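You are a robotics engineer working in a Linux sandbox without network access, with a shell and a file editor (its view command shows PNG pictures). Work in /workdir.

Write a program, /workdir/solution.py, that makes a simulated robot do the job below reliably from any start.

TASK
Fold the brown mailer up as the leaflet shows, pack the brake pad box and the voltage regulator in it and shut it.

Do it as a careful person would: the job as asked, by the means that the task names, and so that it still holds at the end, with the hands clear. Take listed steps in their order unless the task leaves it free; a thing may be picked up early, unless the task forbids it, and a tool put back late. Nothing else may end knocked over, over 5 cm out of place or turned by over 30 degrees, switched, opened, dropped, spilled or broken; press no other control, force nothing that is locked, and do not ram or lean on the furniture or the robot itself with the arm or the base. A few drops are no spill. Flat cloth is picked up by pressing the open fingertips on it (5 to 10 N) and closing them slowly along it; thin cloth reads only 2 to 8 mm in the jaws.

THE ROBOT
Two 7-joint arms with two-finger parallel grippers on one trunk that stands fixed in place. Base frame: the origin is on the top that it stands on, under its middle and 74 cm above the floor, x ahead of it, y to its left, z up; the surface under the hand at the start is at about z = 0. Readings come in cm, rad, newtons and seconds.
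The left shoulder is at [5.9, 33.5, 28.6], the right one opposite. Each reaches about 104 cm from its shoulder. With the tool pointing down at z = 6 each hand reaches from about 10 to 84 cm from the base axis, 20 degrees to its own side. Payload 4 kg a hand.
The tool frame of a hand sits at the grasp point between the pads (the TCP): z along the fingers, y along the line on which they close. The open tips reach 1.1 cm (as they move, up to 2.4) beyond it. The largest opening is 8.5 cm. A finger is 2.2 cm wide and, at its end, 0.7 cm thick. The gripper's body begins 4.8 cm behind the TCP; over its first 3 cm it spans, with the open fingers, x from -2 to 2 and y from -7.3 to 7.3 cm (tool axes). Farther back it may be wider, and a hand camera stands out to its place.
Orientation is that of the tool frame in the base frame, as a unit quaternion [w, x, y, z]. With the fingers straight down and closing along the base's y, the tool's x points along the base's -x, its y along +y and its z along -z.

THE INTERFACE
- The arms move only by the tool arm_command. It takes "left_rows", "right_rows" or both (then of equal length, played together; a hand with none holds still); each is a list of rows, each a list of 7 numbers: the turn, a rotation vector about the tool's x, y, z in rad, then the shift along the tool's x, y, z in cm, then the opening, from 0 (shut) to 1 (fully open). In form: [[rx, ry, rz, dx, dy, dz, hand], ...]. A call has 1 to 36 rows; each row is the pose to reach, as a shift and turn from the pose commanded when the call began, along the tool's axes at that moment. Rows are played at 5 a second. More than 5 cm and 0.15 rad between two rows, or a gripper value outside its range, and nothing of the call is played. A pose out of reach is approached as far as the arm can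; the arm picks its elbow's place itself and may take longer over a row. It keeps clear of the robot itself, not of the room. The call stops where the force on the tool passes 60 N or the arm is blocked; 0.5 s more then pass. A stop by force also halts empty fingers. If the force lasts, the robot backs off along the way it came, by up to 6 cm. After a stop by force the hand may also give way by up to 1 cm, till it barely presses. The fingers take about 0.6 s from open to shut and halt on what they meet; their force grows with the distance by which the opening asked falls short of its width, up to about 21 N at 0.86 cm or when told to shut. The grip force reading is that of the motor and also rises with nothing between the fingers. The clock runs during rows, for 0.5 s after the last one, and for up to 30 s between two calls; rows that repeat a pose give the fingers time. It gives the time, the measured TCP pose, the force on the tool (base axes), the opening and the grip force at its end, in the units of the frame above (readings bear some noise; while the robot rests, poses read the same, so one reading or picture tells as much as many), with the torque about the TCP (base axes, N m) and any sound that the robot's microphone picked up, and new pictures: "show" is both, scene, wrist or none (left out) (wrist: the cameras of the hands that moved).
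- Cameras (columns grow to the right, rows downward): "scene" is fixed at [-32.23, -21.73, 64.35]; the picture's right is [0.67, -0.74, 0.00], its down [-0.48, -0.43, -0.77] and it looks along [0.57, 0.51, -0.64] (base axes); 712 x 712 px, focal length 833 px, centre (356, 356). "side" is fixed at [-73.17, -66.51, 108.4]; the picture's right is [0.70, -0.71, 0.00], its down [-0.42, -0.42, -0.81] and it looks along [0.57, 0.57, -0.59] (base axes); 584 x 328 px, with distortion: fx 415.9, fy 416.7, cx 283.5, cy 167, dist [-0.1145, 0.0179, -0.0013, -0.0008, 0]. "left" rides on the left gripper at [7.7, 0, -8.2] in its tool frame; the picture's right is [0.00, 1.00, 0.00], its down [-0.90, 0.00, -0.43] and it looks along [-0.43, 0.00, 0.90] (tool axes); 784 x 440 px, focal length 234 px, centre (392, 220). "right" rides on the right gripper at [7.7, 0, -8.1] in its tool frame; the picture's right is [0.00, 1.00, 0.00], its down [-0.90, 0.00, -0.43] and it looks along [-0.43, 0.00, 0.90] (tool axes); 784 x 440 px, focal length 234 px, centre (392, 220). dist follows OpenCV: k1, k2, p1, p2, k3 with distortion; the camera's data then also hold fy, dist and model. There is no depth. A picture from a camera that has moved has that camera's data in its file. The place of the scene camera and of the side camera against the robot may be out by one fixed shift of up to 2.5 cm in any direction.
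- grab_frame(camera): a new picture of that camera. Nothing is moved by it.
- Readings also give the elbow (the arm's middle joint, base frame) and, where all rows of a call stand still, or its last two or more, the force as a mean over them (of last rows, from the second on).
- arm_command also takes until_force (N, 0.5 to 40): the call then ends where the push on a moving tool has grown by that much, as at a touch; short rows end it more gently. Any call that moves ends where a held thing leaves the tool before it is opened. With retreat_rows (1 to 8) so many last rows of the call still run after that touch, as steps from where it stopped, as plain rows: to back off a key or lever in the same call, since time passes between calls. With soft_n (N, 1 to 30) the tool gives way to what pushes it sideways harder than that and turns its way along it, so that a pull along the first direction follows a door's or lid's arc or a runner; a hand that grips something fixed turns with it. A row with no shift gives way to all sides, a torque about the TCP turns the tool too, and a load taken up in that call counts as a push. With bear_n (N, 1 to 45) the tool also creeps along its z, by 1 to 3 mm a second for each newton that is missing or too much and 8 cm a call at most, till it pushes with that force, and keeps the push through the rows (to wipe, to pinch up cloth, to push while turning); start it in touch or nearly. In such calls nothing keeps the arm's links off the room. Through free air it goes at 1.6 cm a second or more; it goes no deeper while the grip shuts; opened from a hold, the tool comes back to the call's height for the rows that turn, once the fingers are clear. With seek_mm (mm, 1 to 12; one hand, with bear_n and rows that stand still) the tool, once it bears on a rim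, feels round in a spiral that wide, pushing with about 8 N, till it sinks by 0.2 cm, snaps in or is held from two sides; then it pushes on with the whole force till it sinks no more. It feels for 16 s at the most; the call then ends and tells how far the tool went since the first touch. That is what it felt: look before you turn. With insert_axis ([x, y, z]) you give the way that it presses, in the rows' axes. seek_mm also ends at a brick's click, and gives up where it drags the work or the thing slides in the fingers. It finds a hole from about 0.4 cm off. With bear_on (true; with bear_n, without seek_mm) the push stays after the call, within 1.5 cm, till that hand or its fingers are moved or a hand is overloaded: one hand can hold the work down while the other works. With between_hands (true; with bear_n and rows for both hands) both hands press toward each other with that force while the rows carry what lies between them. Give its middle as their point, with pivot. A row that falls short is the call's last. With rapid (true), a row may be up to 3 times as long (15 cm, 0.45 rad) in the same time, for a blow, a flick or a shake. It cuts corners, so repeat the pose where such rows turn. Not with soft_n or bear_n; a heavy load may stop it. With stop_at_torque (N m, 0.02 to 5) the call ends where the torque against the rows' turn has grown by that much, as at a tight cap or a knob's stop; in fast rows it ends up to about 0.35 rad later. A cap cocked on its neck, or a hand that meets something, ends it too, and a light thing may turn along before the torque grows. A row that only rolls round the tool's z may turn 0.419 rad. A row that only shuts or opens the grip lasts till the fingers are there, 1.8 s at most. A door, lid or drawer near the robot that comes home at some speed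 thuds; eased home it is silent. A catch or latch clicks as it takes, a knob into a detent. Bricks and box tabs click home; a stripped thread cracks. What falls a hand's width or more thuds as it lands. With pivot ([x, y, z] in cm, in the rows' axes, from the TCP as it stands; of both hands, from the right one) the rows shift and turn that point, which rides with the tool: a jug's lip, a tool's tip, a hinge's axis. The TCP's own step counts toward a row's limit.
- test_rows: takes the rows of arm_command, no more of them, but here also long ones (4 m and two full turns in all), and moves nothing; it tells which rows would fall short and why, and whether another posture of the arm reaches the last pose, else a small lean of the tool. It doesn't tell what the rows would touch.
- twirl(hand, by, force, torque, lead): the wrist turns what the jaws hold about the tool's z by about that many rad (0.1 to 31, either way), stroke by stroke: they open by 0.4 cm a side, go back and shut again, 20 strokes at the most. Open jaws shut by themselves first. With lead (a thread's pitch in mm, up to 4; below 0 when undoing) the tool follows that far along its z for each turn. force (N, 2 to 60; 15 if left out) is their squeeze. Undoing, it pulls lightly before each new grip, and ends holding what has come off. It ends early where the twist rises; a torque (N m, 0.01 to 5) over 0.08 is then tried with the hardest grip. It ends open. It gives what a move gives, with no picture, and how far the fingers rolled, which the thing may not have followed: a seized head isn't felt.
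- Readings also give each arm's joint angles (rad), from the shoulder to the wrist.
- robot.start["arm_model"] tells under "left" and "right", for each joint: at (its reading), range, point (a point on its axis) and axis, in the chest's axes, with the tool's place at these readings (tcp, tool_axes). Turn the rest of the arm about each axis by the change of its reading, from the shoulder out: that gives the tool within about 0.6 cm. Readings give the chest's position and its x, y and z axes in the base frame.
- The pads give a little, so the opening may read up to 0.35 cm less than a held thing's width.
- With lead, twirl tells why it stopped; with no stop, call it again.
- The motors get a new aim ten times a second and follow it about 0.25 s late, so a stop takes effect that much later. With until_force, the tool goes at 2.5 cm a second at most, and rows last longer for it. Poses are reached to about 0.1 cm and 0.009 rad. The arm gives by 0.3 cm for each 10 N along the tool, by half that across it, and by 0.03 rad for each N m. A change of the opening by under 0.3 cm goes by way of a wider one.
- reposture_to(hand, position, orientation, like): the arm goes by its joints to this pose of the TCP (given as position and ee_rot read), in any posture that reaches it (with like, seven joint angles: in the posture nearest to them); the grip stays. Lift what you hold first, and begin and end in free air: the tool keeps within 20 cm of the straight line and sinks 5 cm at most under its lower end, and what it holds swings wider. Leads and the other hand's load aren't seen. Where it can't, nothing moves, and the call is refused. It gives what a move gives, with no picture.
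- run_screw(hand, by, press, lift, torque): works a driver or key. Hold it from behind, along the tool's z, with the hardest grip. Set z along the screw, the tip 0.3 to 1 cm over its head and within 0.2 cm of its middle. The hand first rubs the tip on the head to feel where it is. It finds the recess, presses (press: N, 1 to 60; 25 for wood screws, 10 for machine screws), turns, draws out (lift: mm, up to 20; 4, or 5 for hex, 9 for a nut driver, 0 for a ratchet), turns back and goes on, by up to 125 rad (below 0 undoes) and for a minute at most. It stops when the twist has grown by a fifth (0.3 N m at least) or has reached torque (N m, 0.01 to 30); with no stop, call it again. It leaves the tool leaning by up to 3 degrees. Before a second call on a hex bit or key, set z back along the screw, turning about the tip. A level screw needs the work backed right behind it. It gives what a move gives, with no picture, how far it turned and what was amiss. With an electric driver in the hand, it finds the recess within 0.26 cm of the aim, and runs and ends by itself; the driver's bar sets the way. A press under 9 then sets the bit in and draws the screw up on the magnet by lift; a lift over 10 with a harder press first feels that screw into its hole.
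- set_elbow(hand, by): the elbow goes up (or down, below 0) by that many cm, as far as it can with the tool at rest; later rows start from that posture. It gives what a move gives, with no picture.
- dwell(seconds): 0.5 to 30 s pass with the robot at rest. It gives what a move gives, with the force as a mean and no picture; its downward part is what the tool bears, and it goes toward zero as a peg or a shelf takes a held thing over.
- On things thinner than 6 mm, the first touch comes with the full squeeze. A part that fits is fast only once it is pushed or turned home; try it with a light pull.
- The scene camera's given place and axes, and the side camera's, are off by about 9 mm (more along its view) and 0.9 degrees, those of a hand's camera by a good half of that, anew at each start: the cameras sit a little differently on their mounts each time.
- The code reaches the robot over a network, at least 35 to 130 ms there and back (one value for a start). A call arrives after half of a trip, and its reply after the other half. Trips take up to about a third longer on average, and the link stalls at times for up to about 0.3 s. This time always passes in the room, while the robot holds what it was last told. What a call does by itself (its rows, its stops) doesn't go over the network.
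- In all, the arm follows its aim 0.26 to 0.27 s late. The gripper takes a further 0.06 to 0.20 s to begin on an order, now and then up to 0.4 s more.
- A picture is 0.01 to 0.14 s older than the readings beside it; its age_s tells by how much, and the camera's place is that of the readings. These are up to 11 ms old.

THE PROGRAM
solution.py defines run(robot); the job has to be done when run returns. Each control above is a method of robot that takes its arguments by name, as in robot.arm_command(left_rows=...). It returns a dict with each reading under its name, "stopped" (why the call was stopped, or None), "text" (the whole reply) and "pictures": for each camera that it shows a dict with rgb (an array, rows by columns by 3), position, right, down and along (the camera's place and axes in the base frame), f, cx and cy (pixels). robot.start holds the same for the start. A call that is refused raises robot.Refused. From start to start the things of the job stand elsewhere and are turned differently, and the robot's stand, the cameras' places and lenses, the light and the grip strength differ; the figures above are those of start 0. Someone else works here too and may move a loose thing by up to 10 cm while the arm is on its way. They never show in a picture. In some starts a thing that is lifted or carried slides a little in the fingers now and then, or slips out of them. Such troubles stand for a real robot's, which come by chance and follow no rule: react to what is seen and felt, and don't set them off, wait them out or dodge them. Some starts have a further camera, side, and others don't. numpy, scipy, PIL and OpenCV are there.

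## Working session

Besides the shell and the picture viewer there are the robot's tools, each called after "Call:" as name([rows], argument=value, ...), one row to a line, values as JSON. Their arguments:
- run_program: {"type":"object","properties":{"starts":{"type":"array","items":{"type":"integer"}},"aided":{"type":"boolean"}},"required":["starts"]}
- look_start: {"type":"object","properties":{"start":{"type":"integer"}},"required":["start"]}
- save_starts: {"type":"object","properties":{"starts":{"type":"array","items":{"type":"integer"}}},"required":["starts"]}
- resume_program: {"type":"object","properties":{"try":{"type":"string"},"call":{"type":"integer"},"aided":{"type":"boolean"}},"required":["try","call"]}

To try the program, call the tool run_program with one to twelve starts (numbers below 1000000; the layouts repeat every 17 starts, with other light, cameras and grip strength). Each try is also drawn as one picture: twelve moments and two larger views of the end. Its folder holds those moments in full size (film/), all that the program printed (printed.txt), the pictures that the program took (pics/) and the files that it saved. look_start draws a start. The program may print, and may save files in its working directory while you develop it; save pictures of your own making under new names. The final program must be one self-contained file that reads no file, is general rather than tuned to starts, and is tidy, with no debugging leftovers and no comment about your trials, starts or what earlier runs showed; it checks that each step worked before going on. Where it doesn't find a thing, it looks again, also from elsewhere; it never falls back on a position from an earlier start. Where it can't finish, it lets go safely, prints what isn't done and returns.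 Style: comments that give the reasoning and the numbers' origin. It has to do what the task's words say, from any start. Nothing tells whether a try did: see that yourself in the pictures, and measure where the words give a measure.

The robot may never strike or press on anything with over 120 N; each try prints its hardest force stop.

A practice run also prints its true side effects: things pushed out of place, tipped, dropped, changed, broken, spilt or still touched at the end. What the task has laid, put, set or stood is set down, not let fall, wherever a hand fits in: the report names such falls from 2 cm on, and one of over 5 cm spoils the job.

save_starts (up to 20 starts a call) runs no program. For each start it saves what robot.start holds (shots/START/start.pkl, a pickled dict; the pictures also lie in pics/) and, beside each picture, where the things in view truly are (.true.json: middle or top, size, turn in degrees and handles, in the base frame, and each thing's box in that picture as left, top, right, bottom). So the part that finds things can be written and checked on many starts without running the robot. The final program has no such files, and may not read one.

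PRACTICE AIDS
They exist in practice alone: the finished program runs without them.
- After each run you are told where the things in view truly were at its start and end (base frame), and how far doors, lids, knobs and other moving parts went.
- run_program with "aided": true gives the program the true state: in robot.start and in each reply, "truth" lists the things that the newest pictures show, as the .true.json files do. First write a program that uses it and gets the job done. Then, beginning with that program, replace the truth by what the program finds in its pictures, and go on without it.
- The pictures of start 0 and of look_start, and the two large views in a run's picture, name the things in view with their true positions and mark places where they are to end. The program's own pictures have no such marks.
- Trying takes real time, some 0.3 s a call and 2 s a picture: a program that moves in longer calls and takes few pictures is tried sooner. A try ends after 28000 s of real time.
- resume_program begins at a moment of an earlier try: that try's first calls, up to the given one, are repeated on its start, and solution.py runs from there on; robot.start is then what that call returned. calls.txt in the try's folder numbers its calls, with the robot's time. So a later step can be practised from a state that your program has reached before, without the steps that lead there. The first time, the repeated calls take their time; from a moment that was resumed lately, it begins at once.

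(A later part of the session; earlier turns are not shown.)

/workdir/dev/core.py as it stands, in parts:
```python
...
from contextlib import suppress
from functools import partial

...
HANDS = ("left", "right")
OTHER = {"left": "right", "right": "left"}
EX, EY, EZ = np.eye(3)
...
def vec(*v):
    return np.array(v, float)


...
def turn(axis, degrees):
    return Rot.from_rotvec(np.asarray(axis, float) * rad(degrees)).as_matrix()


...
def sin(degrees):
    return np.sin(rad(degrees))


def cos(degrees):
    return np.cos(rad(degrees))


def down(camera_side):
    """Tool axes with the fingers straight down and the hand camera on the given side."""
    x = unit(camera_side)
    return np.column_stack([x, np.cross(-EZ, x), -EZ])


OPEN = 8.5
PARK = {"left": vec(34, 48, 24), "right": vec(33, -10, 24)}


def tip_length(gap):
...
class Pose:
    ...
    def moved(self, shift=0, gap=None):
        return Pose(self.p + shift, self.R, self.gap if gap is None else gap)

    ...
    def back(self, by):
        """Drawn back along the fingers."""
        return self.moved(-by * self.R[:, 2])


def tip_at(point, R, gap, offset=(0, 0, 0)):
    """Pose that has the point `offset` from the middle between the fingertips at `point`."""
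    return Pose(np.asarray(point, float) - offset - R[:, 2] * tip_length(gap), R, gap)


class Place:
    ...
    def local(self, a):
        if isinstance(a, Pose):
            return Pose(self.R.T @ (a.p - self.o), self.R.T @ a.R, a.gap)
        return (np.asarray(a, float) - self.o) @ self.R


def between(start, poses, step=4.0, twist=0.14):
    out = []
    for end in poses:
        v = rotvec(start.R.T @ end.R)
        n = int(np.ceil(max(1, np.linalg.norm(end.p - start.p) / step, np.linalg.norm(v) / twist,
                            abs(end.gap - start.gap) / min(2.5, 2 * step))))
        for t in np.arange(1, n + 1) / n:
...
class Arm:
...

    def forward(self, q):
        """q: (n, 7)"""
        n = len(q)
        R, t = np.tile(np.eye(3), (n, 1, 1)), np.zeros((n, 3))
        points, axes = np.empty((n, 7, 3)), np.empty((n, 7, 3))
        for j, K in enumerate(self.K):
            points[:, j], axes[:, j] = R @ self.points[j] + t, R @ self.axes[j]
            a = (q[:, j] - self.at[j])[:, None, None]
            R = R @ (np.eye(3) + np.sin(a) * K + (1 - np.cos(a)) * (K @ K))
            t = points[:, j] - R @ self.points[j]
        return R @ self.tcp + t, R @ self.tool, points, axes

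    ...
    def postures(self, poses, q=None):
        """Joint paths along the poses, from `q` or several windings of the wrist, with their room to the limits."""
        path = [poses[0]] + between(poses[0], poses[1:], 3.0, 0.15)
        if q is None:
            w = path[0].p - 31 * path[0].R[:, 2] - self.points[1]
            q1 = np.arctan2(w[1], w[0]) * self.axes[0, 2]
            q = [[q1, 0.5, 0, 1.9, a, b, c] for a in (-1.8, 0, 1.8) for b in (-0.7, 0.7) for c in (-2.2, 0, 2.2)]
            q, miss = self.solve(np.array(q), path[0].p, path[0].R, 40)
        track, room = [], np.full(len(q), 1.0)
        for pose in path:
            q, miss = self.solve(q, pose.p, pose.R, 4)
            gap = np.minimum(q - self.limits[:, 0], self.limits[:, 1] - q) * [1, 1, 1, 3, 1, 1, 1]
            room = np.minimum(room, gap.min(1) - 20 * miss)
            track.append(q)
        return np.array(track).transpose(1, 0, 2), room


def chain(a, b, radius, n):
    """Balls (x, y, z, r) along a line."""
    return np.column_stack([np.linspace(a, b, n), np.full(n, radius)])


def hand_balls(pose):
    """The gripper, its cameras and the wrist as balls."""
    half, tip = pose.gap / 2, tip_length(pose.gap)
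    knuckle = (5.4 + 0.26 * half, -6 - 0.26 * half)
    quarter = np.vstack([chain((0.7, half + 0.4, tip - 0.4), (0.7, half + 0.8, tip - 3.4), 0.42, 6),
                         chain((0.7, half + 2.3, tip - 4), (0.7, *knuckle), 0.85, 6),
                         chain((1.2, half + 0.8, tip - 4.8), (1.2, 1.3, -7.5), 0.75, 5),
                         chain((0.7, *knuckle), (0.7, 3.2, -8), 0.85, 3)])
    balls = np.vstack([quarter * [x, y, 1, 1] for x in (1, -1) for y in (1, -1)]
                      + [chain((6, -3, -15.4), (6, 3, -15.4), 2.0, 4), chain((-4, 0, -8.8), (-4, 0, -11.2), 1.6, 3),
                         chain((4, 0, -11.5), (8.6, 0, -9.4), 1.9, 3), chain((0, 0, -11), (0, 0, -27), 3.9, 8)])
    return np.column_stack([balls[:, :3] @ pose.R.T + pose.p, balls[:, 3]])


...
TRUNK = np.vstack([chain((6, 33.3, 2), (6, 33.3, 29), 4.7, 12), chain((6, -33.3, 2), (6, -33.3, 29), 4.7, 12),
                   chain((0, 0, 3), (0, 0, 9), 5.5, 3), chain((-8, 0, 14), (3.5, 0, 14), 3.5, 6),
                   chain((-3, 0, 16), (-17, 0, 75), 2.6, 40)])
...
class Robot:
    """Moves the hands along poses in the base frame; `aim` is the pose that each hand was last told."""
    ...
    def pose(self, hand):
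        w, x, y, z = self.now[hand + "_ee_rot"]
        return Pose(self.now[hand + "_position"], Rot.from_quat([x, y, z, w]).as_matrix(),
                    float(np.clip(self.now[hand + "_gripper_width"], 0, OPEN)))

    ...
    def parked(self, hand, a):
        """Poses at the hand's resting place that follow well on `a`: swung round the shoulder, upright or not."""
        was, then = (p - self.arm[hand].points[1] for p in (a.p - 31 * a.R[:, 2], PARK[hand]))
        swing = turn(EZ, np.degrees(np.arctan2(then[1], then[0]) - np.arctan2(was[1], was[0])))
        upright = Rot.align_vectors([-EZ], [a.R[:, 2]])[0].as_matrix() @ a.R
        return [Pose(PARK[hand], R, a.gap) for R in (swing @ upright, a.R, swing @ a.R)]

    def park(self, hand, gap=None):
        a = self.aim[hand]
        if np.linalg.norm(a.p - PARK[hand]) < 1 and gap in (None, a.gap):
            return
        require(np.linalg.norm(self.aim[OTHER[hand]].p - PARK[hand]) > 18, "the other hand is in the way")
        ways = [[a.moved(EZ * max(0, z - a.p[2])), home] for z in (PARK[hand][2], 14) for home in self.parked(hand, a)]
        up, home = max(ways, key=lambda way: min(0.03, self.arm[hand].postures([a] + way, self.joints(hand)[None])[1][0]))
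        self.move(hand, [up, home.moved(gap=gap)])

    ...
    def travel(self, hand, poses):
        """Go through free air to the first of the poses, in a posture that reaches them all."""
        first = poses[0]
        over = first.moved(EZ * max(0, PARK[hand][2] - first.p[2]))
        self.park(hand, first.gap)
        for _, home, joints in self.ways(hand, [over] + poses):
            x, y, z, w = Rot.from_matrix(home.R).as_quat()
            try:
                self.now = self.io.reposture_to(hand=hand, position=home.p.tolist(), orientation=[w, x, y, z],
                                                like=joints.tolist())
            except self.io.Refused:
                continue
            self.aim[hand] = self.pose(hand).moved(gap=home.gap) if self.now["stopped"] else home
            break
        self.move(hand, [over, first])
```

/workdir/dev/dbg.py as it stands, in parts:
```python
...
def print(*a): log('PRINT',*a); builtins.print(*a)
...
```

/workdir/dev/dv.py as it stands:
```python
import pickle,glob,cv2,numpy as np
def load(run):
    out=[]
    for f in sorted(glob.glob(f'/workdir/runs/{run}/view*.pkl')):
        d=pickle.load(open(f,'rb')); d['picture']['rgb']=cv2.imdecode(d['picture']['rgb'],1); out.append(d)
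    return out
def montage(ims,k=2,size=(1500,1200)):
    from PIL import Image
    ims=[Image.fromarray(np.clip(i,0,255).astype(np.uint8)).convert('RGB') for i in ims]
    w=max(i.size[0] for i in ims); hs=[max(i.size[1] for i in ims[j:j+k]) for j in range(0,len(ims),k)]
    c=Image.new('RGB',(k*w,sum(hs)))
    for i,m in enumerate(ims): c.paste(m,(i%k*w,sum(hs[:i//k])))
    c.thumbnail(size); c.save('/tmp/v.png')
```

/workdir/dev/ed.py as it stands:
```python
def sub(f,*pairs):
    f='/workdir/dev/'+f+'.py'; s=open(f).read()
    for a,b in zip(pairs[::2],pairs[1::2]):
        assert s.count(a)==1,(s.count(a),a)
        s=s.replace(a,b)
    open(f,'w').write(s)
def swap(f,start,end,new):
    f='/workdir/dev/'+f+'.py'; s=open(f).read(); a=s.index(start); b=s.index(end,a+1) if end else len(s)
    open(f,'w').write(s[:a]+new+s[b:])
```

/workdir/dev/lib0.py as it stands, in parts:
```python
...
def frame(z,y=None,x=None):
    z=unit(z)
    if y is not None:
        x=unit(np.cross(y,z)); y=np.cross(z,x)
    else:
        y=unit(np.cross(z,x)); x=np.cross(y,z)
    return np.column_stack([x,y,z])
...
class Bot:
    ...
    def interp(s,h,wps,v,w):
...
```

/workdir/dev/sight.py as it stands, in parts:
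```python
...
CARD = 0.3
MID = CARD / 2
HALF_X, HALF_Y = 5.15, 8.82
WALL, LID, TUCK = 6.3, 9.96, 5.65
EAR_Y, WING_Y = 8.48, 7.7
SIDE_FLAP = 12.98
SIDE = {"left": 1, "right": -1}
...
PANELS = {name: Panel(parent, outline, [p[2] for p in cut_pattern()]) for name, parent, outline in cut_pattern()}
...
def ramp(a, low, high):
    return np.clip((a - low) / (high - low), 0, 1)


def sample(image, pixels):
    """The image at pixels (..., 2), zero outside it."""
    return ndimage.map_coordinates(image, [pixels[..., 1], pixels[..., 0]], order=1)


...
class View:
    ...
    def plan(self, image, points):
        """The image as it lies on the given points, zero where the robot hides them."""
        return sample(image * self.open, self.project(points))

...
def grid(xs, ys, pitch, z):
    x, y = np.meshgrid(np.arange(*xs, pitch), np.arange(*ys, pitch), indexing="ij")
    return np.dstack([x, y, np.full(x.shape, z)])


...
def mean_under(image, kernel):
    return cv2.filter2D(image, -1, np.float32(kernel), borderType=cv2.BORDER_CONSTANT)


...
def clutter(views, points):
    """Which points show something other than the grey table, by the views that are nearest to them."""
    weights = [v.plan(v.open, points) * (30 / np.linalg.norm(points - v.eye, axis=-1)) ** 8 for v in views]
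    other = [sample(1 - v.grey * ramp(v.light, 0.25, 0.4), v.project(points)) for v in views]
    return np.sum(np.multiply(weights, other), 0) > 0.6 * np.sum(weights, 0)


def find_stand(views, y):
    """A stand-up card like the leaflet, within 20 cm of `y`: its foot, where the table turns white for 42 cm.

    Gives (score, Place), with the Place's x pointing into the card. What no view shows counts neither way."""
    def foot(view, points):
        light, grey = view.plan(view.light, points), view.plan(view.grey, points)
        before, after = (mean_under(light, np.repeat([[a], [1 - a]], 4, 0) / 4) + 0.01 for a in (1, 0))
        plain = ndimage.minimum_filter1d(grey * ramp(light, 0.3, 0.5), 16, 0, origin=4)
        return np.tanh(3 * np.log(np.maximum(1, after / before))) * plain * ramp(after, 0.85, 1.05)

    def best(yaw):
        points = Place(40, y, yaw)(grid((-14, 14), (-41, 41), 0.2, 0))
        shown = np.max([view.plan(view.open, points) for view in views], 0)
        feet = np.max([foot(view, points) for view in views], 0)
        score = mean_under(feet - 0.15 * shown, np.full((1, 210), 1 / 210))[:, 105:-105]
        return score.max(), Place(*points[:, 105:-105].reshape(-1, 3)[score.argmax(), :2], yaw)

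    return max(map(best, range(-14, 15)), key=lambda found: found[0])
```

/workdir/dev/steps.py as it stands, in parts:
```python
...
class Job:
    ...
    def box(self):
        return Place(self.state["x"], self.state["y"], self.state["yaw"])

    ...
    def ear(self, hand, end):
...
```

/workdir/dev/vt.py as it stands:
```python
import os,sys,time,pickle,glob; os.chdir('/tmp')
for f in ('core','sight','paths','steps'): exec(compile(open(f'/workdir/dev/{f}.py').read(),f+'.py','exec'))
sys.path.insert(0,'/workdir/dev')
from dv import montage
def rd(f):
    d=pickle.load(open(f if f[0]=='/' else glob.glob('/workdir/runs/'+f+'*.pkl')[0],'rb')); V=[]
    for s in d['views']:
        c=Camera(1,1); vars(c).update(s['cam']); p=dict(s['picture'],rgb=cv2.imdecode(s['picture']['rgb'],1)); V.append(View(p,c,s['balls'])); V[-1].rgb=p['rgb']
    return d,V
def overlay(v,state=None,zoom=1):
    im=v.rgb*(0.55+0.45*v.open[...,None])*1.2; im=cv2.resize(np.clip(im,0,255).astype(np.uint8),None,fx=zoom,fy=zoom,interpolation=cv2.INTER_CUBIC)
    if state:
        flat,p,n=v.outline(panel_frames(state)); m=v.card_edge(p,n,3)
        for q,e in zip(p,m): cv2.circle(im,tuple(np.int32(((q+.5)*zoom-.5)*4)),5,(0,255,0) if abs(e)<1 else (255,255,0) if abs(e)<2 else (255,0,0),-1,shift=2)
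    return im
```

```bash
cd /workdir/dev && mkdir -p bak && cp core.py sight.py paths.py steps.py bak/ && python3 - <<'EOF'
from ed import *
swap('sight','def find_stand(','', '''def find_stand(views, y):
    """A stand-up card like the leaflet, within 20 cm of `y`: its foot, where the table turns white for 42 cm.

    Gives (score, Place), with the Place's x pointing into the card. What no view shows counts neither way."""
    def best(yaw):
        points = Place(40, y, yaw)(grid((-14, 14), (-41, 41), 0.2, 0))
        white = np.max([v.plan(ramp(v.light, 1.1, 1.4) * v.grey, points) for v in views], 0)
        shown = np.max([v.plan(v.open, points) for v in views], 0)
        rise = mean_under(white, np.repeat([[-1 / 6], [1 / 3], [0]], [12, 3, 10], 0))
        score = mean_under(rise - 0.15 * shown, np.full((1, 210), 1 / 210))[:, 105:-105]
        return score.max(), Place(*points[:, 105:-105].reshape(-1, 3)[score.argmax(), :2], yaw)

    return max(map(best, range(-14, 15)), key=lambda found: found[0])
''')
sub('core','''        return (np.asarray(a, float) - self.o) @ self.R
''','''        return (np.asarray(a, float) - self.o) @ self.R

    def distance(self, other):
        """A degree counts as 0.2 cm, its arc at the mailer's corners."""
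        return np.linalg.norm(self.o - other.o) + 0.2 * abs(self.yaw - other.yaw)

    def towards(self, other, share):
        return Place(*(self.o + share * (other.o - self.o))[:2], self.yaw + share * (other.yaw - self.yaw))
''','''chain((0, 0, -11), (0, 0, -27), 3.9, 8)])''','''chain((0, 0, -11), (0, 0, -27), 3.9, 8),
                         [(0, 0, -WRIST, 4.7)]])''','OPEN = 8.5\n','OPEN = 8.5\nWRIST = 31\nCRUISE = 24\n',
'''        return self.moved(-by * self.R[:, 2])
''','''        return self.moved(-by * self.R[:, 2])

    def lifted(self, height=CRUISE):
        return self.moved(EZ * max(0, height - self.p[2]))
''',
'''[[a.moved(EZ * max(0, z - a.p[2])), home] for z in (PARK[hand][2], 14)''','''[[a.lifted(z), home] for z in (CRUISE, 14)''',
'''        first = poses[0]
        over = first.moved(EZ * max(0, PARK[hand][2] - first.p[2]))
''','''        first, over = poses[0], poses[0].lifted()
''','path[0].p - 31 * path[0].R[:, 2]','path[0].back(WRIST).p','a.p - 31 * a.R[:, 2]','a.back(WRIST).p',
'vec(34, 48, 24), "right": vec(33, -10, 24)','vec(34, 48, CRUISE), "right": vec(33, -10, CRUISE)')
EOF
cat > paths.py <<'EOF'


# ---------------------------------------------------------------------------------------------------------------
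# Poses and paths of the hands, in the mailer's frame. They follow from the cut pattern and the fingers' size.
# A crease springs back by about 40 degrees from a right angle and by about 90 from being doubled over, so
# whatever has to stand upright by itself is folded nearly flat first.

def way(angle):
    """The direction `angle` degrees up from the mailer's x."""
    return vec(cos(angle), 0, sin(angle))


def leaning_hold(x, lean=33):
    """Open fingertips on the flat card. The hand leans toward the robot, which leaves the lid to the other one."""
    return tip_at([x, 0, CARD + FINGER * sin(lean)], turn(EY, -lean) @ down(-EX), OPEN)


# Holds on the floor, each on the hand's own half, as (pose, N). Two tips far apart also keep the mailer from turning.
FLOOR_HOLD = {"left": (tip_at([2.3, 7.5, CARD], down(-EX), OPEN), 40),
              "right": (tip_at([1.5, -7.5, CARD], down(-EX), OPEN), 30)}
# Once the left side wall stands, the left hand reaches over it with shut fingers.
INNER_HOLD = (tip_at([-0.2, 4.8, CARD + 0.2], turn(EY, 4) @ turn(EX, -10) @ down(EY), 0), 35)


@dataclass
class Flap:
    """A flap that lies flat on the table. No finger gets under it, so one pushes on its cut edge and lifts it
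    by friction. A slope is the fingers' angle to the table, measured from the flap's outward direction."""
    name: str
    hinge: np.ndarray   # the point of the crease at which the finger works
    out: np.ndarray     # from the crease to the edge
    length: float
    camera: np.ndarray  # the side of the hand on which its camera has room
    gap: float
    slope: float
    push: float         # N on the edge; the crease resists with about a third of it
    sense: int = 1      # which corner of the finger leads

    def way(self, angle):
        return cos(angle) * self.out + sin(angle) * EZ

    def touch(self, angle, r, slope, depth=0.0, roll=0, yaw=0, gap=None):
        """The outer pad, or the side of the shut fingers, on the flap `r` from its crease, the tip `depth` beyond."""
        gap, axis = self.gap if gap is None else gap, np.cross(self.out, EZ)
        point = self.hinge + r * self.way(angle) + MID * self.way(angle - 90) - depth * self.way(max(angle, slope))
        Q = turn(axis, slope - 90) @ turn(EZ, self.sense * yaw) @ turn(self.out, self.sense * roll)
        aside = -self.sense * (FINGER if gap else 0.7) * axis
        return tip_at(point + aside, Q @ down(self.camera), gap, Q @ ((gap / 2 or -FINGER) * self.out + aside))

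    def edge(self, height, beyond, slope=None, depth=0.0, roll=0, yaw=8):
        """At the edge when that is `height` up. The finger is yawed so that one corner bites."""
        return self.touch(np.degrees(height / self.length), self.length + beyond, slope or self.slope, depth, roll, yaw)


TUCK_FLAP = Flap("tuck", vec(HALF_X + WALL + LID, 0, MID), EX, TUCK, -EY, gap=5, slope=84, push=9)
FRONT_FLAP = Flap("front wall", vec(-HALF_X, -2.2, MID), -EX, WALL, -EX, gap=0, slope=89, push=11)
SIDE_FLAPS = {hand: Flap(f"{hand} outer wall", vec(2.5, side * HALF_Y, MID), side * EY, SIDE_FLAP, -side * EY,
                         gap=0, slope=90, push=8.5, sense=side) for hand, side in SIDE.items()}


def tuck_from_above(flap, back, lid, slope, pull=0.0):
    """Pinching the middle of the tuck flap, with back wall, lid and tuck flap at these angles to the table."""
    crease = flap.hinge - (WALL + LID) * EX + WALL * way(back) + (LID + pull) * way(lid)
    return tip_at(crease + 2.75 * way(slope), turn(EY, 90 - slope) @ down(flap.camera), 0)


def presser(back):
    """Shut tips on the outside of the back wall near its top, leaning away from the hand that holds the lid."""
    clear = MID + FINGER * abs(cos(back - 66))
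    return tip_at(vec(HALF_X, -2, MID) + 5.4 * way(back) + clear * way(back - 90), turn(EY, 24) @ down(EX), 0)


def front_sweep(flap):
    """Pushes the front wall over till it lies on the floor."""
    return [flap.touch(a, WALL - 0.1, np.interp(a, (60, 150), (86, 64)), 1.0) for a in range(40, 181, 10)]


# Doubles a small flap over onto its wall, as (inner tip, outer tip, place along the wall), from the crease.
SQUEEZE = [(3.0, 3.0, 0.4), (2.6, -1.5, 0.4), (2.6, -1.5, -0.8), (2.4, -0.5, -2), (2.0, -0.3, -3.3), (1.0, -0.2, -3.5)]


def ear_paths(side, end, rest):
    """Sweep an ear inward from its angle `rest`, squeeze it onto its wall, and leave. `end`: back 1, front -1."""
    # The hand comes low from the side; at the right front ear that is too near its shoulder, so it comes steeply.
    slope = 78 if side < 0 and end < 0 else 30
    out, inward = side * EY, -end * EX
    R = turn(side * EX, slope - 90) @ down(-out)
    hinge = vec(end * (HALF_X + MID), side * EAR_Y, 1.8)
    thick = FINGER * sin(slope)

    def from_side(a, y, roll=0):
        return tip_at(hinge + a * inward + y * out, turn(R[:, 2], side * end * roll) @ R, 0)

    def from_above(angle):
        point = hinge + turn(EZ, side * end * angle) @ (3.9 * out - thick * inward)
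        return tip_at(point, turn(EZ, side * end * (max(angle, -25) - 90)) @ R, 0)

    def jaws(a, b, y):
        return tip_at(hinge + (a + b) / 2 * inward + (y + thick) * out + thick * EZ * np.clip(-y, 0, 1), R, a - b)

    if slope < 45:
        first = from_side(4.67 * sin(rest) - 2.1, 2.6, 45)
        sweep = [first.back(4), first] + [from_side(*a) for a in ((-1.2, 3.5, 20), (0.6, 3.6), (2, 3), (3, 2))]
    else:
        first = from_above(rest - 20)
        sweep = [first.moved(6 * EZ), first] + [from_above(a) for a in range(-20, 81, 20)]
    squeeze = [jaws(*a) for a in SQUEEZE + 4 * [(0.4, 0.4, -3.5)]]
    leave = [jaws(*a) for a in 4 * [(1.1, -0.3, -3.5)] + [(2.6, 0.1, -2.8), (3, 0.1, -0.5), (3, 0, 2)]]
    return sweep, squeeze, leave + [leave[-1].back(6)]


def astride(side, inner, outer, shut=False):
    """The fingertips at (y, z) inside and outside a side wall; if `shut`, both at the inner point."""
    a, b = (vec(1, side * y, z) for y, z in (inner, outer))
    tilt = np.degrees(np.arctan2(inner[1] - outer[1], outer[0] - inner[0]))
    R = turn(EY, 4 * (side > 0)) @ turn(side * EX, -tilt) @ down(-EX)
    return tip_at(a, R, 0) if shut else tip_at((a + b) / 2, R, np.linalg.norm(a - b))


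# The outer finger backs the outer wall (y = 8.8) while the inner one wraps the rest round its top (z = 6.3).
ROLL = [((7.7, 10.3), (11.9, 6.8)), ((6.1, 9.4), (10.3, 5.9)), ((5.1, 8), (9.3, 5)), ((4.8, 6.8), (9.1, 4.8)),
        ((5, 4.9), (9.05, 3.8)), ((5.4, 3), (9.1, 2.3)), ((6, 1.7), (9.1, 1.3)), ((6.8, 1.3), (9.1, 1.2))]
# The same for a wall that has been rolled and has sprung half open.
ROLL_AGAIN = [((9.8, 10.4), (15.2, 4)), ((7.2, 10), (12, 4.4)), ((5.1, 8.5), (9.3, 5))] + ROLL[3:]


def rising_path(flap):
    """Pushes a side flap upright, while the hand spins a quarter turn so that it can open across the wall."""
    side, path = flap.sense, []
    for angle, depth, spin in ((15, 1.4, 0), (35, 1.6, 0), (50, 1.6, 0), (60, 1.6, 0), (70, 1.8, 30), (80, 1.8, 60),
                               (90, 1.8, 90)):
        a = flap.touch(angle, SIDE_FLAP - 0.1, 50, depth)
        path.append(Pose(a.p - spin / 90 * 1.5 * EX, turn(a.R[:, 2], side * spin) @ a.R, 0))
    return path + [astride(side, *a, shut=True) for a in ROLL[:2]]


# Pinching the standing front wall, beside its notch, to slide the mailer.
WALL_GRIP = tip_at([-HALF_X, -3.5, 3.5], down(-EY), 0)


def item_grip(gap, flip=0, lean=0):
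    """Across an item's width, in its own frame, with the tips 0.6 cm over the table."""
    R = turn(EZ, flip) @ turn(EY, lean) @ down(-EX)
    return tip_at([0, 0, 0.6 + 0.5 * abs(sin(lean))], R, 4.5).moved(gap=gap)


def packing_pose(side, width):
    """Sets an item on one half of the floor. The gripper is nearly as wide as the mailer, so it leans to the middle."""
    grip, tilt = item_grip(0), turn(side * EX, 22)
    return Pose(vec(0.3, side * 1.5, CARD + 0.05) + tilt @ (grip.p + side * width / 2 * EY), tilt @ grip.R, 0)


def lid_point(lid, u, back=88):
    """The point `u` up the lid; the angles are those to the table."""
    return vec(HALF_X, 0, MID) + WALL * way(back) + u * way(lid)


def tuck_from_side(side, lid=80, tuck=0, back=88, gap=0):
    """Pinching the tuck flap by its side edge; `tuck` is its angle to the lid."""
    along = way(lid + tuck)
    R = np.column_stack([along, np.cross(-side * EY, along), -side * EY])
    return tip_at(lid_point(lid, LID, back) + 4.0 * along + side * 4.4 * EY, R, 0).moved(gap=gap)


def wing_paths(side, lid=80):
    """Sweep, squeeze and leave a wing of the lid, like an ear."""
    out, up = side * EY, way(lid)
    R = np.column_stack([up, np.cross(-out, up), -out])

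    def jaws(a, b, y):
        return tip_at(lid_point(lid, 5.8) + (a + b) / 2 * way(lid + 90) + (WING_Y + y) * out, R, a - b)

    sweep = [jaws(a, a, y) for a, y in ((-1.8, 8), (-1.8, 4.2), (0.6, 4.1), (2, 3.5), (3, 2.2))]
    squeeze = [jaws(*a) for a in SQUEEZE + 4 * [(0.3, 0.3, -3.5)]]
    leave = [jaws(*a) for a in 4 * [(1.1, -0.3, -3.5)] + [(4.5, -0.4, -3.0), (5.6, -0.4, -0.5), (5.6, -0.4, 3)]]
    return sweep, squeeze, leave


def lid_work(side):
    """The poses in which a hand folds its wing and holds the tuck flap. The left one also bends the flap."""
    angles = [(80, 0), (100, 45), (120, 92)] if side > 0 else [(80, 0)]
    return sum(wing_paths(side), []) + [tuck_from_side(side, *a) for a in angles]


def fork(lid, a, angle, gap, clear=0.0):
    """The rear fingertip on the lid, `a` from the tuck's crease; the front one `angle` below the lid's plane."""
    rear = lid_point(lid, LID - a, 91) + (MID + clear) * way(lid - 90)
    return tip_at(rear + gap / 2 * way(lid + angle), turn(EY, 180 - lid - angle) @ down(-EY), gap)


# One hand shuts the lid: its rear finger drives the lid while its front finger keeps the tuck flap bent. Once
# the flap's end is behind the front wall, near 155 degrees, the front finger rises over that wall.
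FORK_WIDE = fork(122, 5.5, 37, OPEN, 0.9)
CLOSING = ([fork(lid, 5.8, 43, 5.7) for lid in (124, 130, 140, 147, 151, 155)]
           + [fork(159, 5.8, 36, 5.7), fork(163, 5.8, 25, 6.1), fork(167, 5.8, 14, 7), fork(172, 5.8, 5, 7.8),
              fork(179, 5.8, -4, 7.8), fork(179, 5.8, -4, 7.8, 2.5)]
           + [fork(180, 1.8, 0, 0, clear) for clear in (3, 3, 0.3)])
# Meanwhile the other hand's fingers stand behind the back wall, or the mailer would slide away.
PROP = [tip_at([HALF_X + MID + FINGER + x, y, z], turn(EZ, -12) @ turn(EX, -50) @ down(-EX), 0)
        for x, y, z in ((1.8, 12, 7), (1.8, 0.5, 3), (0, 0.5, 3))]
EOF
cat > site.py.txt <<'EOF'


# ---------------------------------------------------------------------------------------------------------------
# Choosing where on the table to work.

@dataclass
class Stage:
    """A part of the job that is done at one place: the outlines that lie on the table, and the hands' widest poses."""
    outlines: list
    left: list
    right: list


def lying(*raised):
    """The outlines of the panels but for those with one of these words in their names."""
    return [panel.corners for name, panel in PANELS.items() if not any(word in name for word in raised)]


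def oblong(start, end, half_width):
    return np.array([(start, -half_width, 0), (end, -half_width, 0), (end, half_width, 0), (start, half_width, 0)])


def wall_work(hand):
    flap, side = SIDE_FLAPS[hand], SIDE[hand]
    return [FLOOR_HOLD[hand][0], flap.edge(0, 1), *rising_path(flap)[::3], *(astride(side, *a) for a in ROLL[3::4]),
            *(ear_paths(side, end, -35)[0][1] for end in (1, -1))]


CATCHING = Stage(lying(), [TUCK_FLAP.edge(0, 0.9)], [leaning_hold(14.5), leaning_hold(14.5).lifted()])
LIFTING = Stage(lying("tuck"), [tuck_from_above(TUCK_FLAP, 0, 0, 70), tuck_from_above(TUCK_FLAP, 74, 74, 100)],
                [leaning_hold(-1, 20)])
FOLDING = Stage(lying("tuck", "lid", "wing", "back"),
                [tuck_from_above(TUCK_FLAP, 162, 111, 104), INNER_HOLD[0], *wall_work("left")],
                [leaning_hold(-1), presser(128), presser(184), FRONT_FLAP.edge(0, 0.9), WALL_GRIP.lifted(),
                 *wall_work("right")])
SHUTTING = Stage([oblong(-HALF_X - CARD, HALF_X + CARD, HALF_Y + CARD)], lid_work(1)[::4],
                 [tuck_from_side(-1, 62, gap=5.5).back(8), *lid_work(-1)[::4], FORK_WIDE.lifted(), CLOSING[-1]])


class Site:
    """The surroundings: a map of what lies on the table, and the room that the hands have above it."""
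    CELL, VOXEL = 0.25, 2.0
    CORNER = vec(-16, -60, 0)

    def __init__(self, views, stands, arms):
        self.stands, self.arms = stands, arms
        xs, ys = (self.CORNER[0], 74), (self.CORNER[1], 100)
        self.taken = np.float32(clutter(views, grid(xs, ys, self.CELL, CARD)))
        points = np.stack([grid(xs, ys, self.VOXEL, z) for z in np.arange(0, 60, self.VOXEL)], 2)
        self.room = np.min([np.linalg.norm(points - ball[:3], axis=-1) - ball[3] - 1 for ball in TRUNK], 0)
        for stand in stands:
            # A stand-up card is 42 cm wide, 19 deep and 27 high, and leans back by 28 degrees.
            x, y, z = np.moveaxis(stand.local(points), -1, 0)
            self.room = np.minimum(self.room, np.max([z * sin(28) - x * cos(28), abs(y) - 22, z - 27], 0))
            self.mark(stand([oblong(0, 20, 21)]), 1)

    def draw(self, image, corner, outlines, border, value):
        for outline in outlines:
            cells = [np.int32(np.round((outline - corner)[:, 1::-1] / self.CELL))]
            cv2.fillPoly(image, cells, value)
            cv2.polylines(image, cells, True, value, int(2 * border / self.CELL))
        return image

    def mark(self, outlines, border, value=1):
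        self.draw(self.taken, self.CORNER, outlines, border, value)

    def clearance(self, poses, shifts=np.zeros((1, 3))):
        """The least room, for each of the shifts, between a hand at these poses and what stands around."""
        balls = np.vstack([hand_balls(pose) for pose in poses])
        cells = (balls[:, :3] + shifts[:, None] - self.CORNER) / self.VOXEL
        return (ndimage.map_coordinates(self.room, cells.T, order=1, mode="nearest").T - balls[:, 3]).min(1)

    def best_place(self, wish, stage):
        """The place nearest to `wish` where the stage lies on bare table, within reach and with room for the hands."""
        moves = grid((-40, 41), (-40, 41), 1, 0).reshape(-1, 3)
        spots, best = wish.o + moves, (np.inf, wish)
        for swing in sorted(range(-70, 71, 5), key=abs):
            turned = Place(0, 0, wish.yaw + swing)
            shape = self.draw(np.zeros((241, 241), np.float32), -120 * self.CELL, turned(stage.outlines), 0.75, 1)
            covered = sample(mean_under(self.taken, shape), (spots - self.CORNER)[:, 1::-1] / self.CELL)
            # Weighed against cm of detour: a square cm of clutter counts 4, a cm of missing reach or room 12.
            cost = np.linalg.norm(moves, axis=1) + 0.2 * abs(swing) + 4 * covered * self.CELL ** 2
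            for hand in HANDS:
                cost += 12 * np.maximum(0, -self.arms[hand].reach(turned(getattr(stage, hand)), spots))
            hopeful = cost < min(best[0], cost.min() + 60)
            if hopeful.any():
                room = self.clearance(turned(stage.left + stage.right), spots[hopeful])
                cost = cost[hopeful] + 12 * np.maximum(0, 1.3 - room)
                best = min(best, (cost.min(), Place(*spots[hopeful][cost.argmin(), :2], turned.yaw)), key=lambda b: b[0])
        return best[1]
EOF
mv site.py.txt places.py
python3 - <<'EOF'
from ed import *
sub('core','''    def forward(self, q):''','''    def reach(self, poses, shifts=np.zeros((1, 3))):
        """For each of the shifts, how far the wrist stays inside the 25 to 71.5 cm from the shoulder that the elbow allows."""
        spans = cdist(self.points[1] - shifts, np.reshape([pose.back(WRIST).p for pose in poses], (-1, 3)))
        return np.minimum(spans - 25, 71.5 - spans).min(1, initial=20)

    def forward(self, q):''','from functools import partial','from dataclasses import dataclass, replace\nfrom functools import partial','WRIST = 31\n','FINGER = 1.1\nWRIST = 31\n')
EOF
sed -i "s/'paths','steps'/'paths','places','steps'/" B vt.py
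cat > t6.py <<'EOF'
exec(open('/workdir/dev/vt.py').read())
import types
st=pickle.load(open('/workdir/shots/0/start.pkl','rb')); arms=Robot(types.SimpleNamespace(start=st)).arm
F=lambda P:f'({P.x:.0f} {P.y:.0f} {P.yaw:.0f})'
for f in sorted(sum([glob.glob(f'/workdir/runs/{r}/survey*.pkl') for r in sys.argv[1:]],[])):
    d,V=rd(f); s=int(f.split('start')[1].split('/')[0]); t=d['truth']; box=Place(t['x'],t['y'],t['yaw'])
    lf=find_stand(V[1:],box.y)[1]; t0=time.time()
    S=Site(V,[lf,Place(32.75,{0:-47,4:-47,2:-22}.get(s%17,-52),0)],arms)
    S.mark(box(lying()),1,0)
    for k in ('brake pad box','voltage regulator'):
        q=d['things'][k]; S.mark(Place(*q['centre'][:2],q['yaw'])([oblong(-4.3,4.3,2.4)]),1.5,0)
    o=[]
    for w,g in ((box,CATCHING),(Place(11,17.5,0),LIFTING),(Place(28.3,17.5,0),FOLDING),(Place(23.3,17.5,0),SHUTTING)):
        P=S.best_place(w,g)
        o.append(F(P)+' r%.1f/%.1f c%.1f/%.1f'%(arms['left'].reach(P(g.left))[0],arms['right'].reach(P(g.right))[0],S.clearance(P(g.left))[0],S.clearance(P(g.right))[0]))
    print(s,F(box),*o,round(time.time()-t0),sep=' | ')
EOF
python3 t6.py '050*' '04[6-9]_start[0456]'
```

```text
0 | (8 16 15) | (8 16 15) r6.9/18.4 c3.0/6.0 | (11 18 0) r4.1/20.0 c2.1/2.9 | (27 18 0) r-0.7/0.1 c0.2/0.1 | (24 18 -5) r8.4/0.1 c2.2/4.6 | 2
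5 | (6 18 3) | (6 18 3) r7.4/15.9 c4.6/4.6 | (11 18 0) r4.1/20.0 c2.6/2.9 | (28 20 0) r-0.5/1.4 c0.6/0.8 | (24 18 -5) r8.4/0.1 c2.2/4.6 | 2
6 | (13 16 4) | (10 15 9) r11.0/19.4 c1.3/7.5 | (11 18 5) r4.0/20.0 c2.9/3.1 | (28 18 0) r0.5/0.7 c1.0/1.5 | (24 18 -5) r8.4/0.1 c2.2/4.6 | 2
10 | (12 16 17) | (9 16 17) r7.3/18.3 c1.4/6.2 | (11 18 0) r4.1/20.0 c1.9/2.9 | (29 20 5) r0.2/5.9 c-1.0/-0.9 | (24 18 -5) r8.4/0.1 c1.5/4.6 | 2
12 | (12 17 -23) | (10 17 -23) r17.5/16.0 c1.8/5.2 | (11 18 0) r4.1/20.0 c1.3/2.9 | (27 18 0) r-0.7/0.1 c-0.1/1.1 | (24 18 -5) r8.4/0.1 c2.2/4.6 | 2
13 | (9 18 10) | (9 18 10) r8.7/16.8 c4.6/5.3 | (11 18 0) r4.1/20.0 c4.5/2.9 | (28 16 0) r0.9/0.2 c1.5/0.8 | (24 18 -5) r8.4/0.1 c2.2/4.6 | 2
14 | (6 16 -8) | (6 16 -8) r11.3/17.5 c4.6/5.6 | (11 18 0) r4.1/20.0 c2.0/2.9 | (27 20 0) r-0.8/0.5 c0.6/1.6 | (24 18 -5) r8.4/0.1 c2.2/4.6 | 2
15 | (10 16 8) | (10 16 23) r7.2/19.0 c1.5/6.5 | (11 18 0) r4.1/20.0 c1.3/2.9 | (28 14 0) r0.7/-0.1 c-0.5/-0.5 | (24 18 -5) r8.4/0.1 c2.2/4.6 | 2
16 | (8 16 14) | (8 16 14) r7.7/18.6 c1.5/6.7 | (11 18 0) r4.1/20.0 c1.3/2.9 | (28 18 5) r-0.5/4.4 c-0.1/-0.6 | (24 18 -5) r8.4/0.1 c2.2/4.6 | 2
17 | (8 16 15) | (8 16 15) r6.9/18.4 c2.5/6.0 | (11 18 0) r4.1/20.0 c1.7/2.9 | (27 18 0) r-0.5/-0.2 c-0.5/-0.1 | (24 18 -5) r8.4/0.1 c2.2/4.6 | 2
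18 | (14 13 11) | (11 14 11) r12.2/20.0 c1.3/7.7 | (11 18 0) r4.1/20.0 c4.0/2.9 | (28 18 0) r0.5/0.7 c1.5/2.5 | (24 18 -5) r8.4/0.1 c2.2/4.6 | 2
2 | (16 54 5) | (20 36 55) r15.9/0.5 c3.7/2.1 | (-14 36 40) r0.0/3.6 c1.6/11.0 | (-12 22 65) r-0.5/1.1 c3.7/-1.1 | (23 30 -10) r14.3/0.3 c6.3/2.7 | 3
25 | (10 17 26) | (10 17 26) r5.7/18.1 c3.0/4.9 | (11 18 0) r4.1/20.0 c4.1/2.9 | (29 20 5) r0.0/5.2 c0.2/1.6 | (24 18 -5) r8.4/0.1 c2.2/4.6 | 2
28 | (14 16 25) | (12 16 25) r8.7/18.6 c1.8/7.5 | (11 18 0) r4.1/20.0 c4.4/2.9 | (29 16 5) r0.1/5.1 c0.8/2.2 | (24 18 -5) r8.4/0.1 c2.2/4.6 | 2
3 | (14 16 -19) | (14 16 -19) r19.8/16.2 c1.5/6.3 | (11 18 0) r4.1/20.0 c5.2/2.9 | (28 18 0) r0.5/0.7 c1.5/2.8 | (24 18 -5) r8.4/0.1 c2.2/4.6 | 2
```

```bash
cd /workdir/dev && python3 - <<'EOF'
from ed import *
sub('places','TUCK_FLAP.edge(0, 0.9)]','TUCK_FLAP.edge(0, 2)]','12 * np.maximum(0, 1.3 - room)','12 * np.maximum(0, 0.3 - room)','cost += 12 *','cost += 40 *',
'a cm of missing reach or room 12','a cm of missing room 12, of reach 40',
'''        moves = grid((-40, 41), (-40, 41), 1, 0).reshape(-1, 3)
''','''        moves = grid((round(5 - wish.x), 41), (-40, 41), 1, 0).reshape(-1, 3)
''')
EOF
sed -i 's/Place(23.3,17.5,0)/Place(24.5,19,0)/' t6.py; cat >> t6.py <<'EOF'
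    if s in(2,15):
        P=S.best_place(Place(28.3,17.5,0),FOLDING)
        for h in HANDS: print(h,[(round(float(arms[h].reach([P(p)])[0]),1),round(float(S.clearance([P(p)])[0]),1)) for p in getattr(FOLDING,h)],[arms[h].reach(P([packing_pose(k,4.5),packing_pose(k,4.5).moved(9*EZ)])).round(1) for k in(1,-1)])
EOF
python3 t6.py '050*' '04[6-9]_start[0456]' | sed 's/ | / /g'; grep -H "maile \[" ../runs/05[02]*/log.txt | sed -E 's/.*runs.//; s/.log.txt: +/ /; s/ [LR] \[.*maile/ /' | cut -c1-80
```

```text
0 (8 16 15) (8 16 15) r7.8/18.4 c2.1/6.0 (11 18 0) r4.1/20.0 c2.1/2.9 (28 18 0) r0.1/1.1 c-0.7/-0.6 (24 19 0) r7.1/3.2 c0.9/0.9 2
5 (6 18 3) (6 18 3) r8.4/15.9 c3.6/4.6 (11 18 0) r4.1/20.0 c2.6/2.9 (28 18 0) r0.1/1.1 c0.0/0.9 (24 19 0) r7.1/3.2 c0.9/0.9 2
6 (13 16 4) (10 16 9) r11.5/18.5 c0.3/7.4 (11 18 5) r4.0/20.0 c2.9/3.1 (28 18 0) r0.5/0.7 c1.0/1.5 (24 19 0) r7.1/3.2 c0.9/0.9 2
10 (12 16 17) (9 16 17) r8.2/18.3 c0.5/6.2 (11 18 0) r4.1/20.0 c1.9/2.9 (29 20 5) r0.2/5.9 c-1.0/-0.9 (24 19 0) r7.1/3.2 c0.9/0.9 2
12 (12 17 -23) (10 17 -23) r18.6/16.0 c0.9/5.2 (11 18 0) r4.1/20.0 c1.3/2.9 (28 18 0) r0.5/0.7 c-1.0/0.3 (24 19 0) r7.1/3.2 c0.9/0.9 2
13 (9 18 10) (9 18 10) r9.6/16.8 c3.6/5.3 (11 18 0) r4.1/20.0 c4.5/2.9 (28 18 0) r0.5/0.7 c1.5/0.5 (24 19 0) r7.1/3.2 c0.9/0.9 2
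14 (6 16 -8) (6 16 -8) r12.2/17.5 c3.6/5.6 (11 18 0) r4.1/20.0 c2.0/2.9 (28 18 0) r0.1/1.1 c-0.5/0.8 (24 19 0) r7.1/3.2 c0.9/0.9 2
15 (10 16 8) (10 16 23) r8.1/19.0 c0.6/6.5 (11 18 0) r4.1/20.0 c1.3/2.9 (28 14 0) r0.7/-0.1 c-0.5/-0.5 (24 19 0) r7.1/3.2 c0.9/0.9 2
left [(2.7, 13.1), (1.3, 7.6), (2.5, 6.8), (0.7, 6.4), (9.4, 6.0), (6.2, 9.3), (2.4, 7.2), (1.5, 9.4), (3.1, 8.4), (14.9, -0.5), (1.3, 1.7)] [array([11.3]), array([0.1])]
right [(20.0, 8.8), (11.7, -0.1), (13.7, 0.1), (20.0, 4.2), (17.3, 17.9), (20.0, 7.0), (9.3, 4.9), (-0.1, 5.1), (2.4, 8.0), (4.2, 11.8), (11.0, 9.5), (20.0, 7.9), (9.4, -0.5), (16.8, 6.1)] [array([19.8]), array([9.1])]
16 (8 16 14) (8 16 14) r8.7/18.6 c0.6/6.7 (11 18 0) r4.1/20.0 c1.3/2.9 (29 16 5) r0.1/5.1 c-0.9/-1.4 (24 19 0) r7.1/3.2 c0.9/0.9 2
17 (8 16 15) (8 16 15) r7.8/18.4 c1.6/6.0 (11 18 0) r4.1/20.0 c1.7/2.9 (28 18 0) r0.1/1.1 c-1.2/-0.6 (24 19 0) r7.1/3.2 c0.9/0.9 2
18 (14 13 11) (11 14 11) r13.1/20.0 c0.4/7.7 (11 18 0) r4.1/20.0 c4.0/2.9 (28 18 0) r0.5/0.7 c1.5/2.5 (24 19 0) r7.1/3.2 c0.9/0.9 2
2 (16 54 5) (19 36 45) r17.3/0.4 c1.4/0.7 (20 36 60) r3.3/11.5 c7.4/0.2 (35 26 -5) r0.1/0.1 c-5.1/-7.0 (20 29 0) r13.5/0.0 c4.0/0.5 2
left [(0.1, 11.5), (7.8, 4.3), (7.6, 3.3), (12.5, 1.7), (20.0, 1.1), (20.0, 4.9), (16.0, 8.8), (12.2, 6.6), (9.0, 5.0), (17.7, -5.1), (16.1, 11.4)] [array([8.8]), array([5.7])]
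right [(10.2, 2.2), (0.1, -2.7), (1.8, -2.4), (11.8, 3.5), (5.5, 14.4), (12.2, 4.7), (20.0, -1.3), (7.0, -3.0), (11.1, 2.1), (14.4, 4.3), (20.0, 6.3), (13.9, 5.8), (16.0, -7.0), (16.4, 9.3)] [array([12.8]), array([-3.8])]
25 (10 17 26) (10 17 26) r6.6/18.1 c2.1/4.9 (11 18 0) r4.1/20.0 c4.1/2.9 (29 20 5) r0.0/5.2 c0.2/1.6 (24 19 0) r7.1/3.2 c0.9/0.9 2
28 (14 16 25) (12 16 25) r9.6/18.6 c0.9/7.5 (11 18 0) r4.1/20.0 c4.4/2.9 (29 18 5) r0.4/5.3 c0.7/1.6 (24 19 0) r7.1/3.2 c0.9/0.9 2
3 (14 16 -19) (14 16 -19) r20.0/16.2 c0.5/6.3 (11 18 0) r4.1/20.0 c5.2/2.9 (28 18 0) r0.5/0.7 c1.5/2.8 (24 19 0) r7.1/3.2 c0.9/0.9 2
050_start12 181 travel:313  [48.4 17.3 13.3] -92.0
050_start17 65 travel:313  [47.2 15.4 13.3] -83.0
050_start17 107 back_wall:1192  [48.5 15.4 13.3] -84.0
050_start25 384 travel:313  [51.9 19.3 13.3] -81.0
052_start15 329 travel:318  [49.6 17.8 13.3] -91.0
052_start17 335 travel:318  [50.3 18.4 13.3] -87.0
052_start25 328 travel:318  [52.  18.4 13.3] -80.0
052_start28 312 pack:1002  [51.9 18.5 13.3] -83.0
```

```bash
cd /workdir/dev && sed -n '1,/^    o=\[\]/p' t6.py > t10.py && cat >> t10.py <<'EOF'
    for P in (Place(31,34,0),Place(30,35,10),Place(32,32,10),Place(33,29,10),Place(32,33,25)):
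        print(F(P))
        for h in HANDS: print('  ',h,[(k,round(float(arms[h].reach([P(p)])[0]),1),round(float(S.clearance([P(p)])[0]),1)) for k,p in enumerate(getattr(FOLDING,h)) if min(arms[h].reach([P(p)])[0],S.clearance([P(p)])[0])<.3])
EOF
python3 t10.py 050_start2
```

```text
(31 34 0)
   left [(0, -3.5, 6.2)]
   right [(0, 3.9, -3.8), (1, -5.6, 1.2), (2, -4.0, 1.4), (3, 5.5, -3.5), (4, -0.2, 8.1), (12, 20.0, -3.7)]
(30 35 10)
   left [(0, -3.9, 5.2)]
   right [(0, 6.2, -4.3), (1, -8.4, 2.1), (2, -6.5, 2.3), (3, 7.0, -2.9), (4, -0.3, 7.9), (7, 17.8, -0.8), (12, 19.8, -7.2)]
(32 32 10)
   left [(0, -2.5, 7.5)]
   right [(0, 9.0, -1.3), (1, -6.9, 0.2), (2, -4.9, 0.4), (7, 17.7, -3.1), (12, 19.8, -9.8)]
(33 29 10)
   left [(0, -1.2, 9.2)]
   right [(1, -4.9, -0.8), (2, -2.9, -0.6), (6, 20.0, 0.2), (7, 16.9, -4.4), (12, 20.0, -11.1)]
(32 33 25)
   left [(0, -1.4, 8.6)]
   right [(1, -10.9, 0.9), (2, -8.5, 1.0), (7, 17.4, -6.0), (12, 8.7, -4.1)]
```

```bash
cd /workdir/dev && python3 - <<'EOF'
from ed import *
swap('paths','def leaning_hold(','# Holds on the floor','''def leaning_hold(x, lean=33, yaw=0):
    """Open fingertips on the flat card. The hand leans toward the robot, which leaves the lid to the other one."""
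    return tip_at([x, 0, CARD + FINGER * sin(lean)], turn(EZ, yaw) @ turn(EY, -lean) @ down(-EX), OPEN)


''')
sub('paths','def presser(back):','def presser(back, roll):','''    return tip_at(vec(HALF_X, -2, MID) + 5.4 * way(back) + clear * way(back - 90), turn(EY, 24) @ down(EX), 0)''',
'''    R = turn(EX, roll) @ turn(EY, 24) @ down(EX)
    return tip_at(vec(HALF_X, -2, MID + 0.7 * sin(roll)) + 5.4 * way(back) + clear * way(back - 90), R, 0)''')
swap('places','def wall_work(','class Site:','''CATCHING = Stage(lying(), [TUCK_FLAP.edge(0, 2)], [leaning_hold(14.5), leaning_hold(14.5).lifted()])
LIFTING = Stage(lying("tuck"), [tuck_from_above(TUCK_FLAP, 0, 0, 70), tuck_from_above(TUCK_FLAP, 74, 74, 100)],
                [leaning_hold(-1, 20)])
BACK_UP = lying("tuck", "lid", "wing", "back")
FRONT = Stage(BACK_UP, [FLOOR_HOLD["left"][0]], [FRONT_FLAP.edge(0, 1, yaw=0), WALL_GRIP.lifted()])
SHUTTING = Stage([oblong(-HALF_X - CARD, HALF_X + CARD, HALF_Y + CARD)], lid_work(1)[::4],
                 [tuck_from_side(-1, 62, gap=5.5).back(8), *lid_work(-1)[::4], FORK_WIDE.lifted(), CLOSING[-1]])


def doubling_stage(dodge):
    return Stage(BACK_UP, [tuck_from_above(TUCK_FLAP, *a, 104 - dodge / 3) for a in ((132, 132), (162, 111))],
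                 [leaning_hold(-1, 33, dodge), presser(128, 0.7 * dodge), presser(184, 0.7 * dodge)])


def side_stage(hand, poses):
    work = {hand: poses, OTHER[hand]: [FLOOR_HOLD[OTHER[hand]][0]]}
    return Stage(lying("tuck", "lid", "wing", "back", "front"), work["left"] + [INNER_HOLD[0]],
                 work["right"] + [WALL_GRIP.lifted()])


def ear_stage(hand):
    return side_stage(hand, [ear_paths(SIDE[hand], end, -35)[0][1] for end in (1, -1)])


def rolling_stage(hand):
    flap = SIDE_FLAPS[hand]
    return side_stage(hand, [flap.edge(0, 1), *rising_path(flap)[::3], *(astride(SIDE[hand], *a) for a in ROLL[3::4])])


''')
sub('places','return best[1]','return best')
EOF
sed -n '1,/^    o=\[\]/p' t6.py > t10.py && cat >> t10.py <<'EOF'
    def go(w,g):
        c,P=S.best_place(w,g); m=min(arms['left'].reach(P(g.left))[0],arms['right'].reach(P(g.right))[0]),min(S.clearance(P(g.left))[0],S.clearance(P(g.right))[0])
        o.append(F(P)+f'{c:.0f} r%.1f c%.1f'%m if c>.1 else '='); return c,P
    P=min((go(Place(28.3,17.5,0),doubling_stage(k)) for k in (0,30)),key=lambda a:a[0])[1]
    for g in (FRONT,ear_stage('right'),ear_stage('left'),rolling_stage('left'),rolling_stage('right')): P=go(P,g)[1]
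    print(s,*o,sep=' | ')
EOF
python3 t10.py 050_start2 '050_start1[02567]'
```

```text
10 | = | = | = | = | (29 30 10)14 r-0.0 c0.5 | (29 30 10)0 r-0.0 c5.4 | (29 30 5)1 r0.6 c4.5
12 | (28 18 0)1 r0.7 c0.3 | = | = | = | (27 16 0)7 r0.1 c-0.1 | (27 16 -5)1 r1.0 c4.1 | (28 16 0)2 r0.2 c6.0
15 | (27 18 0)1 r0.4 c0.9 | (27 18 0)1 r3.6 c0.7 | = | (27 18 -5)1 r0.5 c0.7 | (28 18 0)2 r0.5 c0.5 | = | =
16 | (28 18 -5)1 r0.0 c0.4 | (28 18 -5)1 r3.7 c0.6 | = | = | (29 22 5)12 r0.0 c-0.2 | = | =
17 | = | = | = | (28 18 -5)1 r1.4 c2.0 | (30 18 10)6 r-0.0 c0.3 | (30 18 5)1 r1.3 c5.1 | =
2 | (35 22 0)59 r1.2 c-1.5 | (31 34 0)16 r1.1 c0.7 | (33 34 10)4 r0.1 c0.4 | (32 32 -10)38 r0.0 c-1.4 | (32 32 5)3 r1.0 c1.3 | = | (31 32 0)2 r1.0 c0.7
```

```bash
cd /workdir/dev && python3 - <<'EOF'
from ed import *
swap('paths','# Pinching the standing front wall','def item_grip','''def wall_grip(y):
    """Pinching the standing front wall, to slide the mailer by it."""
    return tip_at([-HALF_X, y, 3.5], down(-EY), 0)


''')
s=open('places.py').read().replace('WALL_GRIP.lifted()','wall_grip(-5.5).lifted()'); open('places.py','w').write(s)
sub('places','z * sin(28) - x * cos(28)','z * sin(28) - (x - 1) * cos(28)','edge(0, 2)]','edge(0, 2.8)]','end, -35)','end, -29)')
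EOF
python3 t10.py 050_start2 '050_start1[02567]'
```

```text
10 | = | = | = | = | (28 16 5)4 r0.0 c0.2 | (28 16 0)1 r0.9 c4.1 | =
12 | = | = | = | = | (28 18 0)1 r0.5 c0.2 | = | =
15 | = | = | = | (28 18 -5)1 r1.4 c1.1 | (28 18 0)1 r0.5 c1.1 | = | =
16 | = | = | = | = | (29 18 5)2 r0.5 c0.3 | = | =
17 | = | = | = | (28 18 0)0 r0.5 c0.3 | (29 18 5)2 r0.5 c0.7 | = | =
2 | (35 24 0)53 r0.4 c-1.8 | (31 34 0)16 r1.1 c1.6 | (33 34 10)4 r1.7 c0.4 | (32 34 -10)19 r0.1 c-0.0 | (32 34 0)2 r0.7 c0.8 | = | =
```

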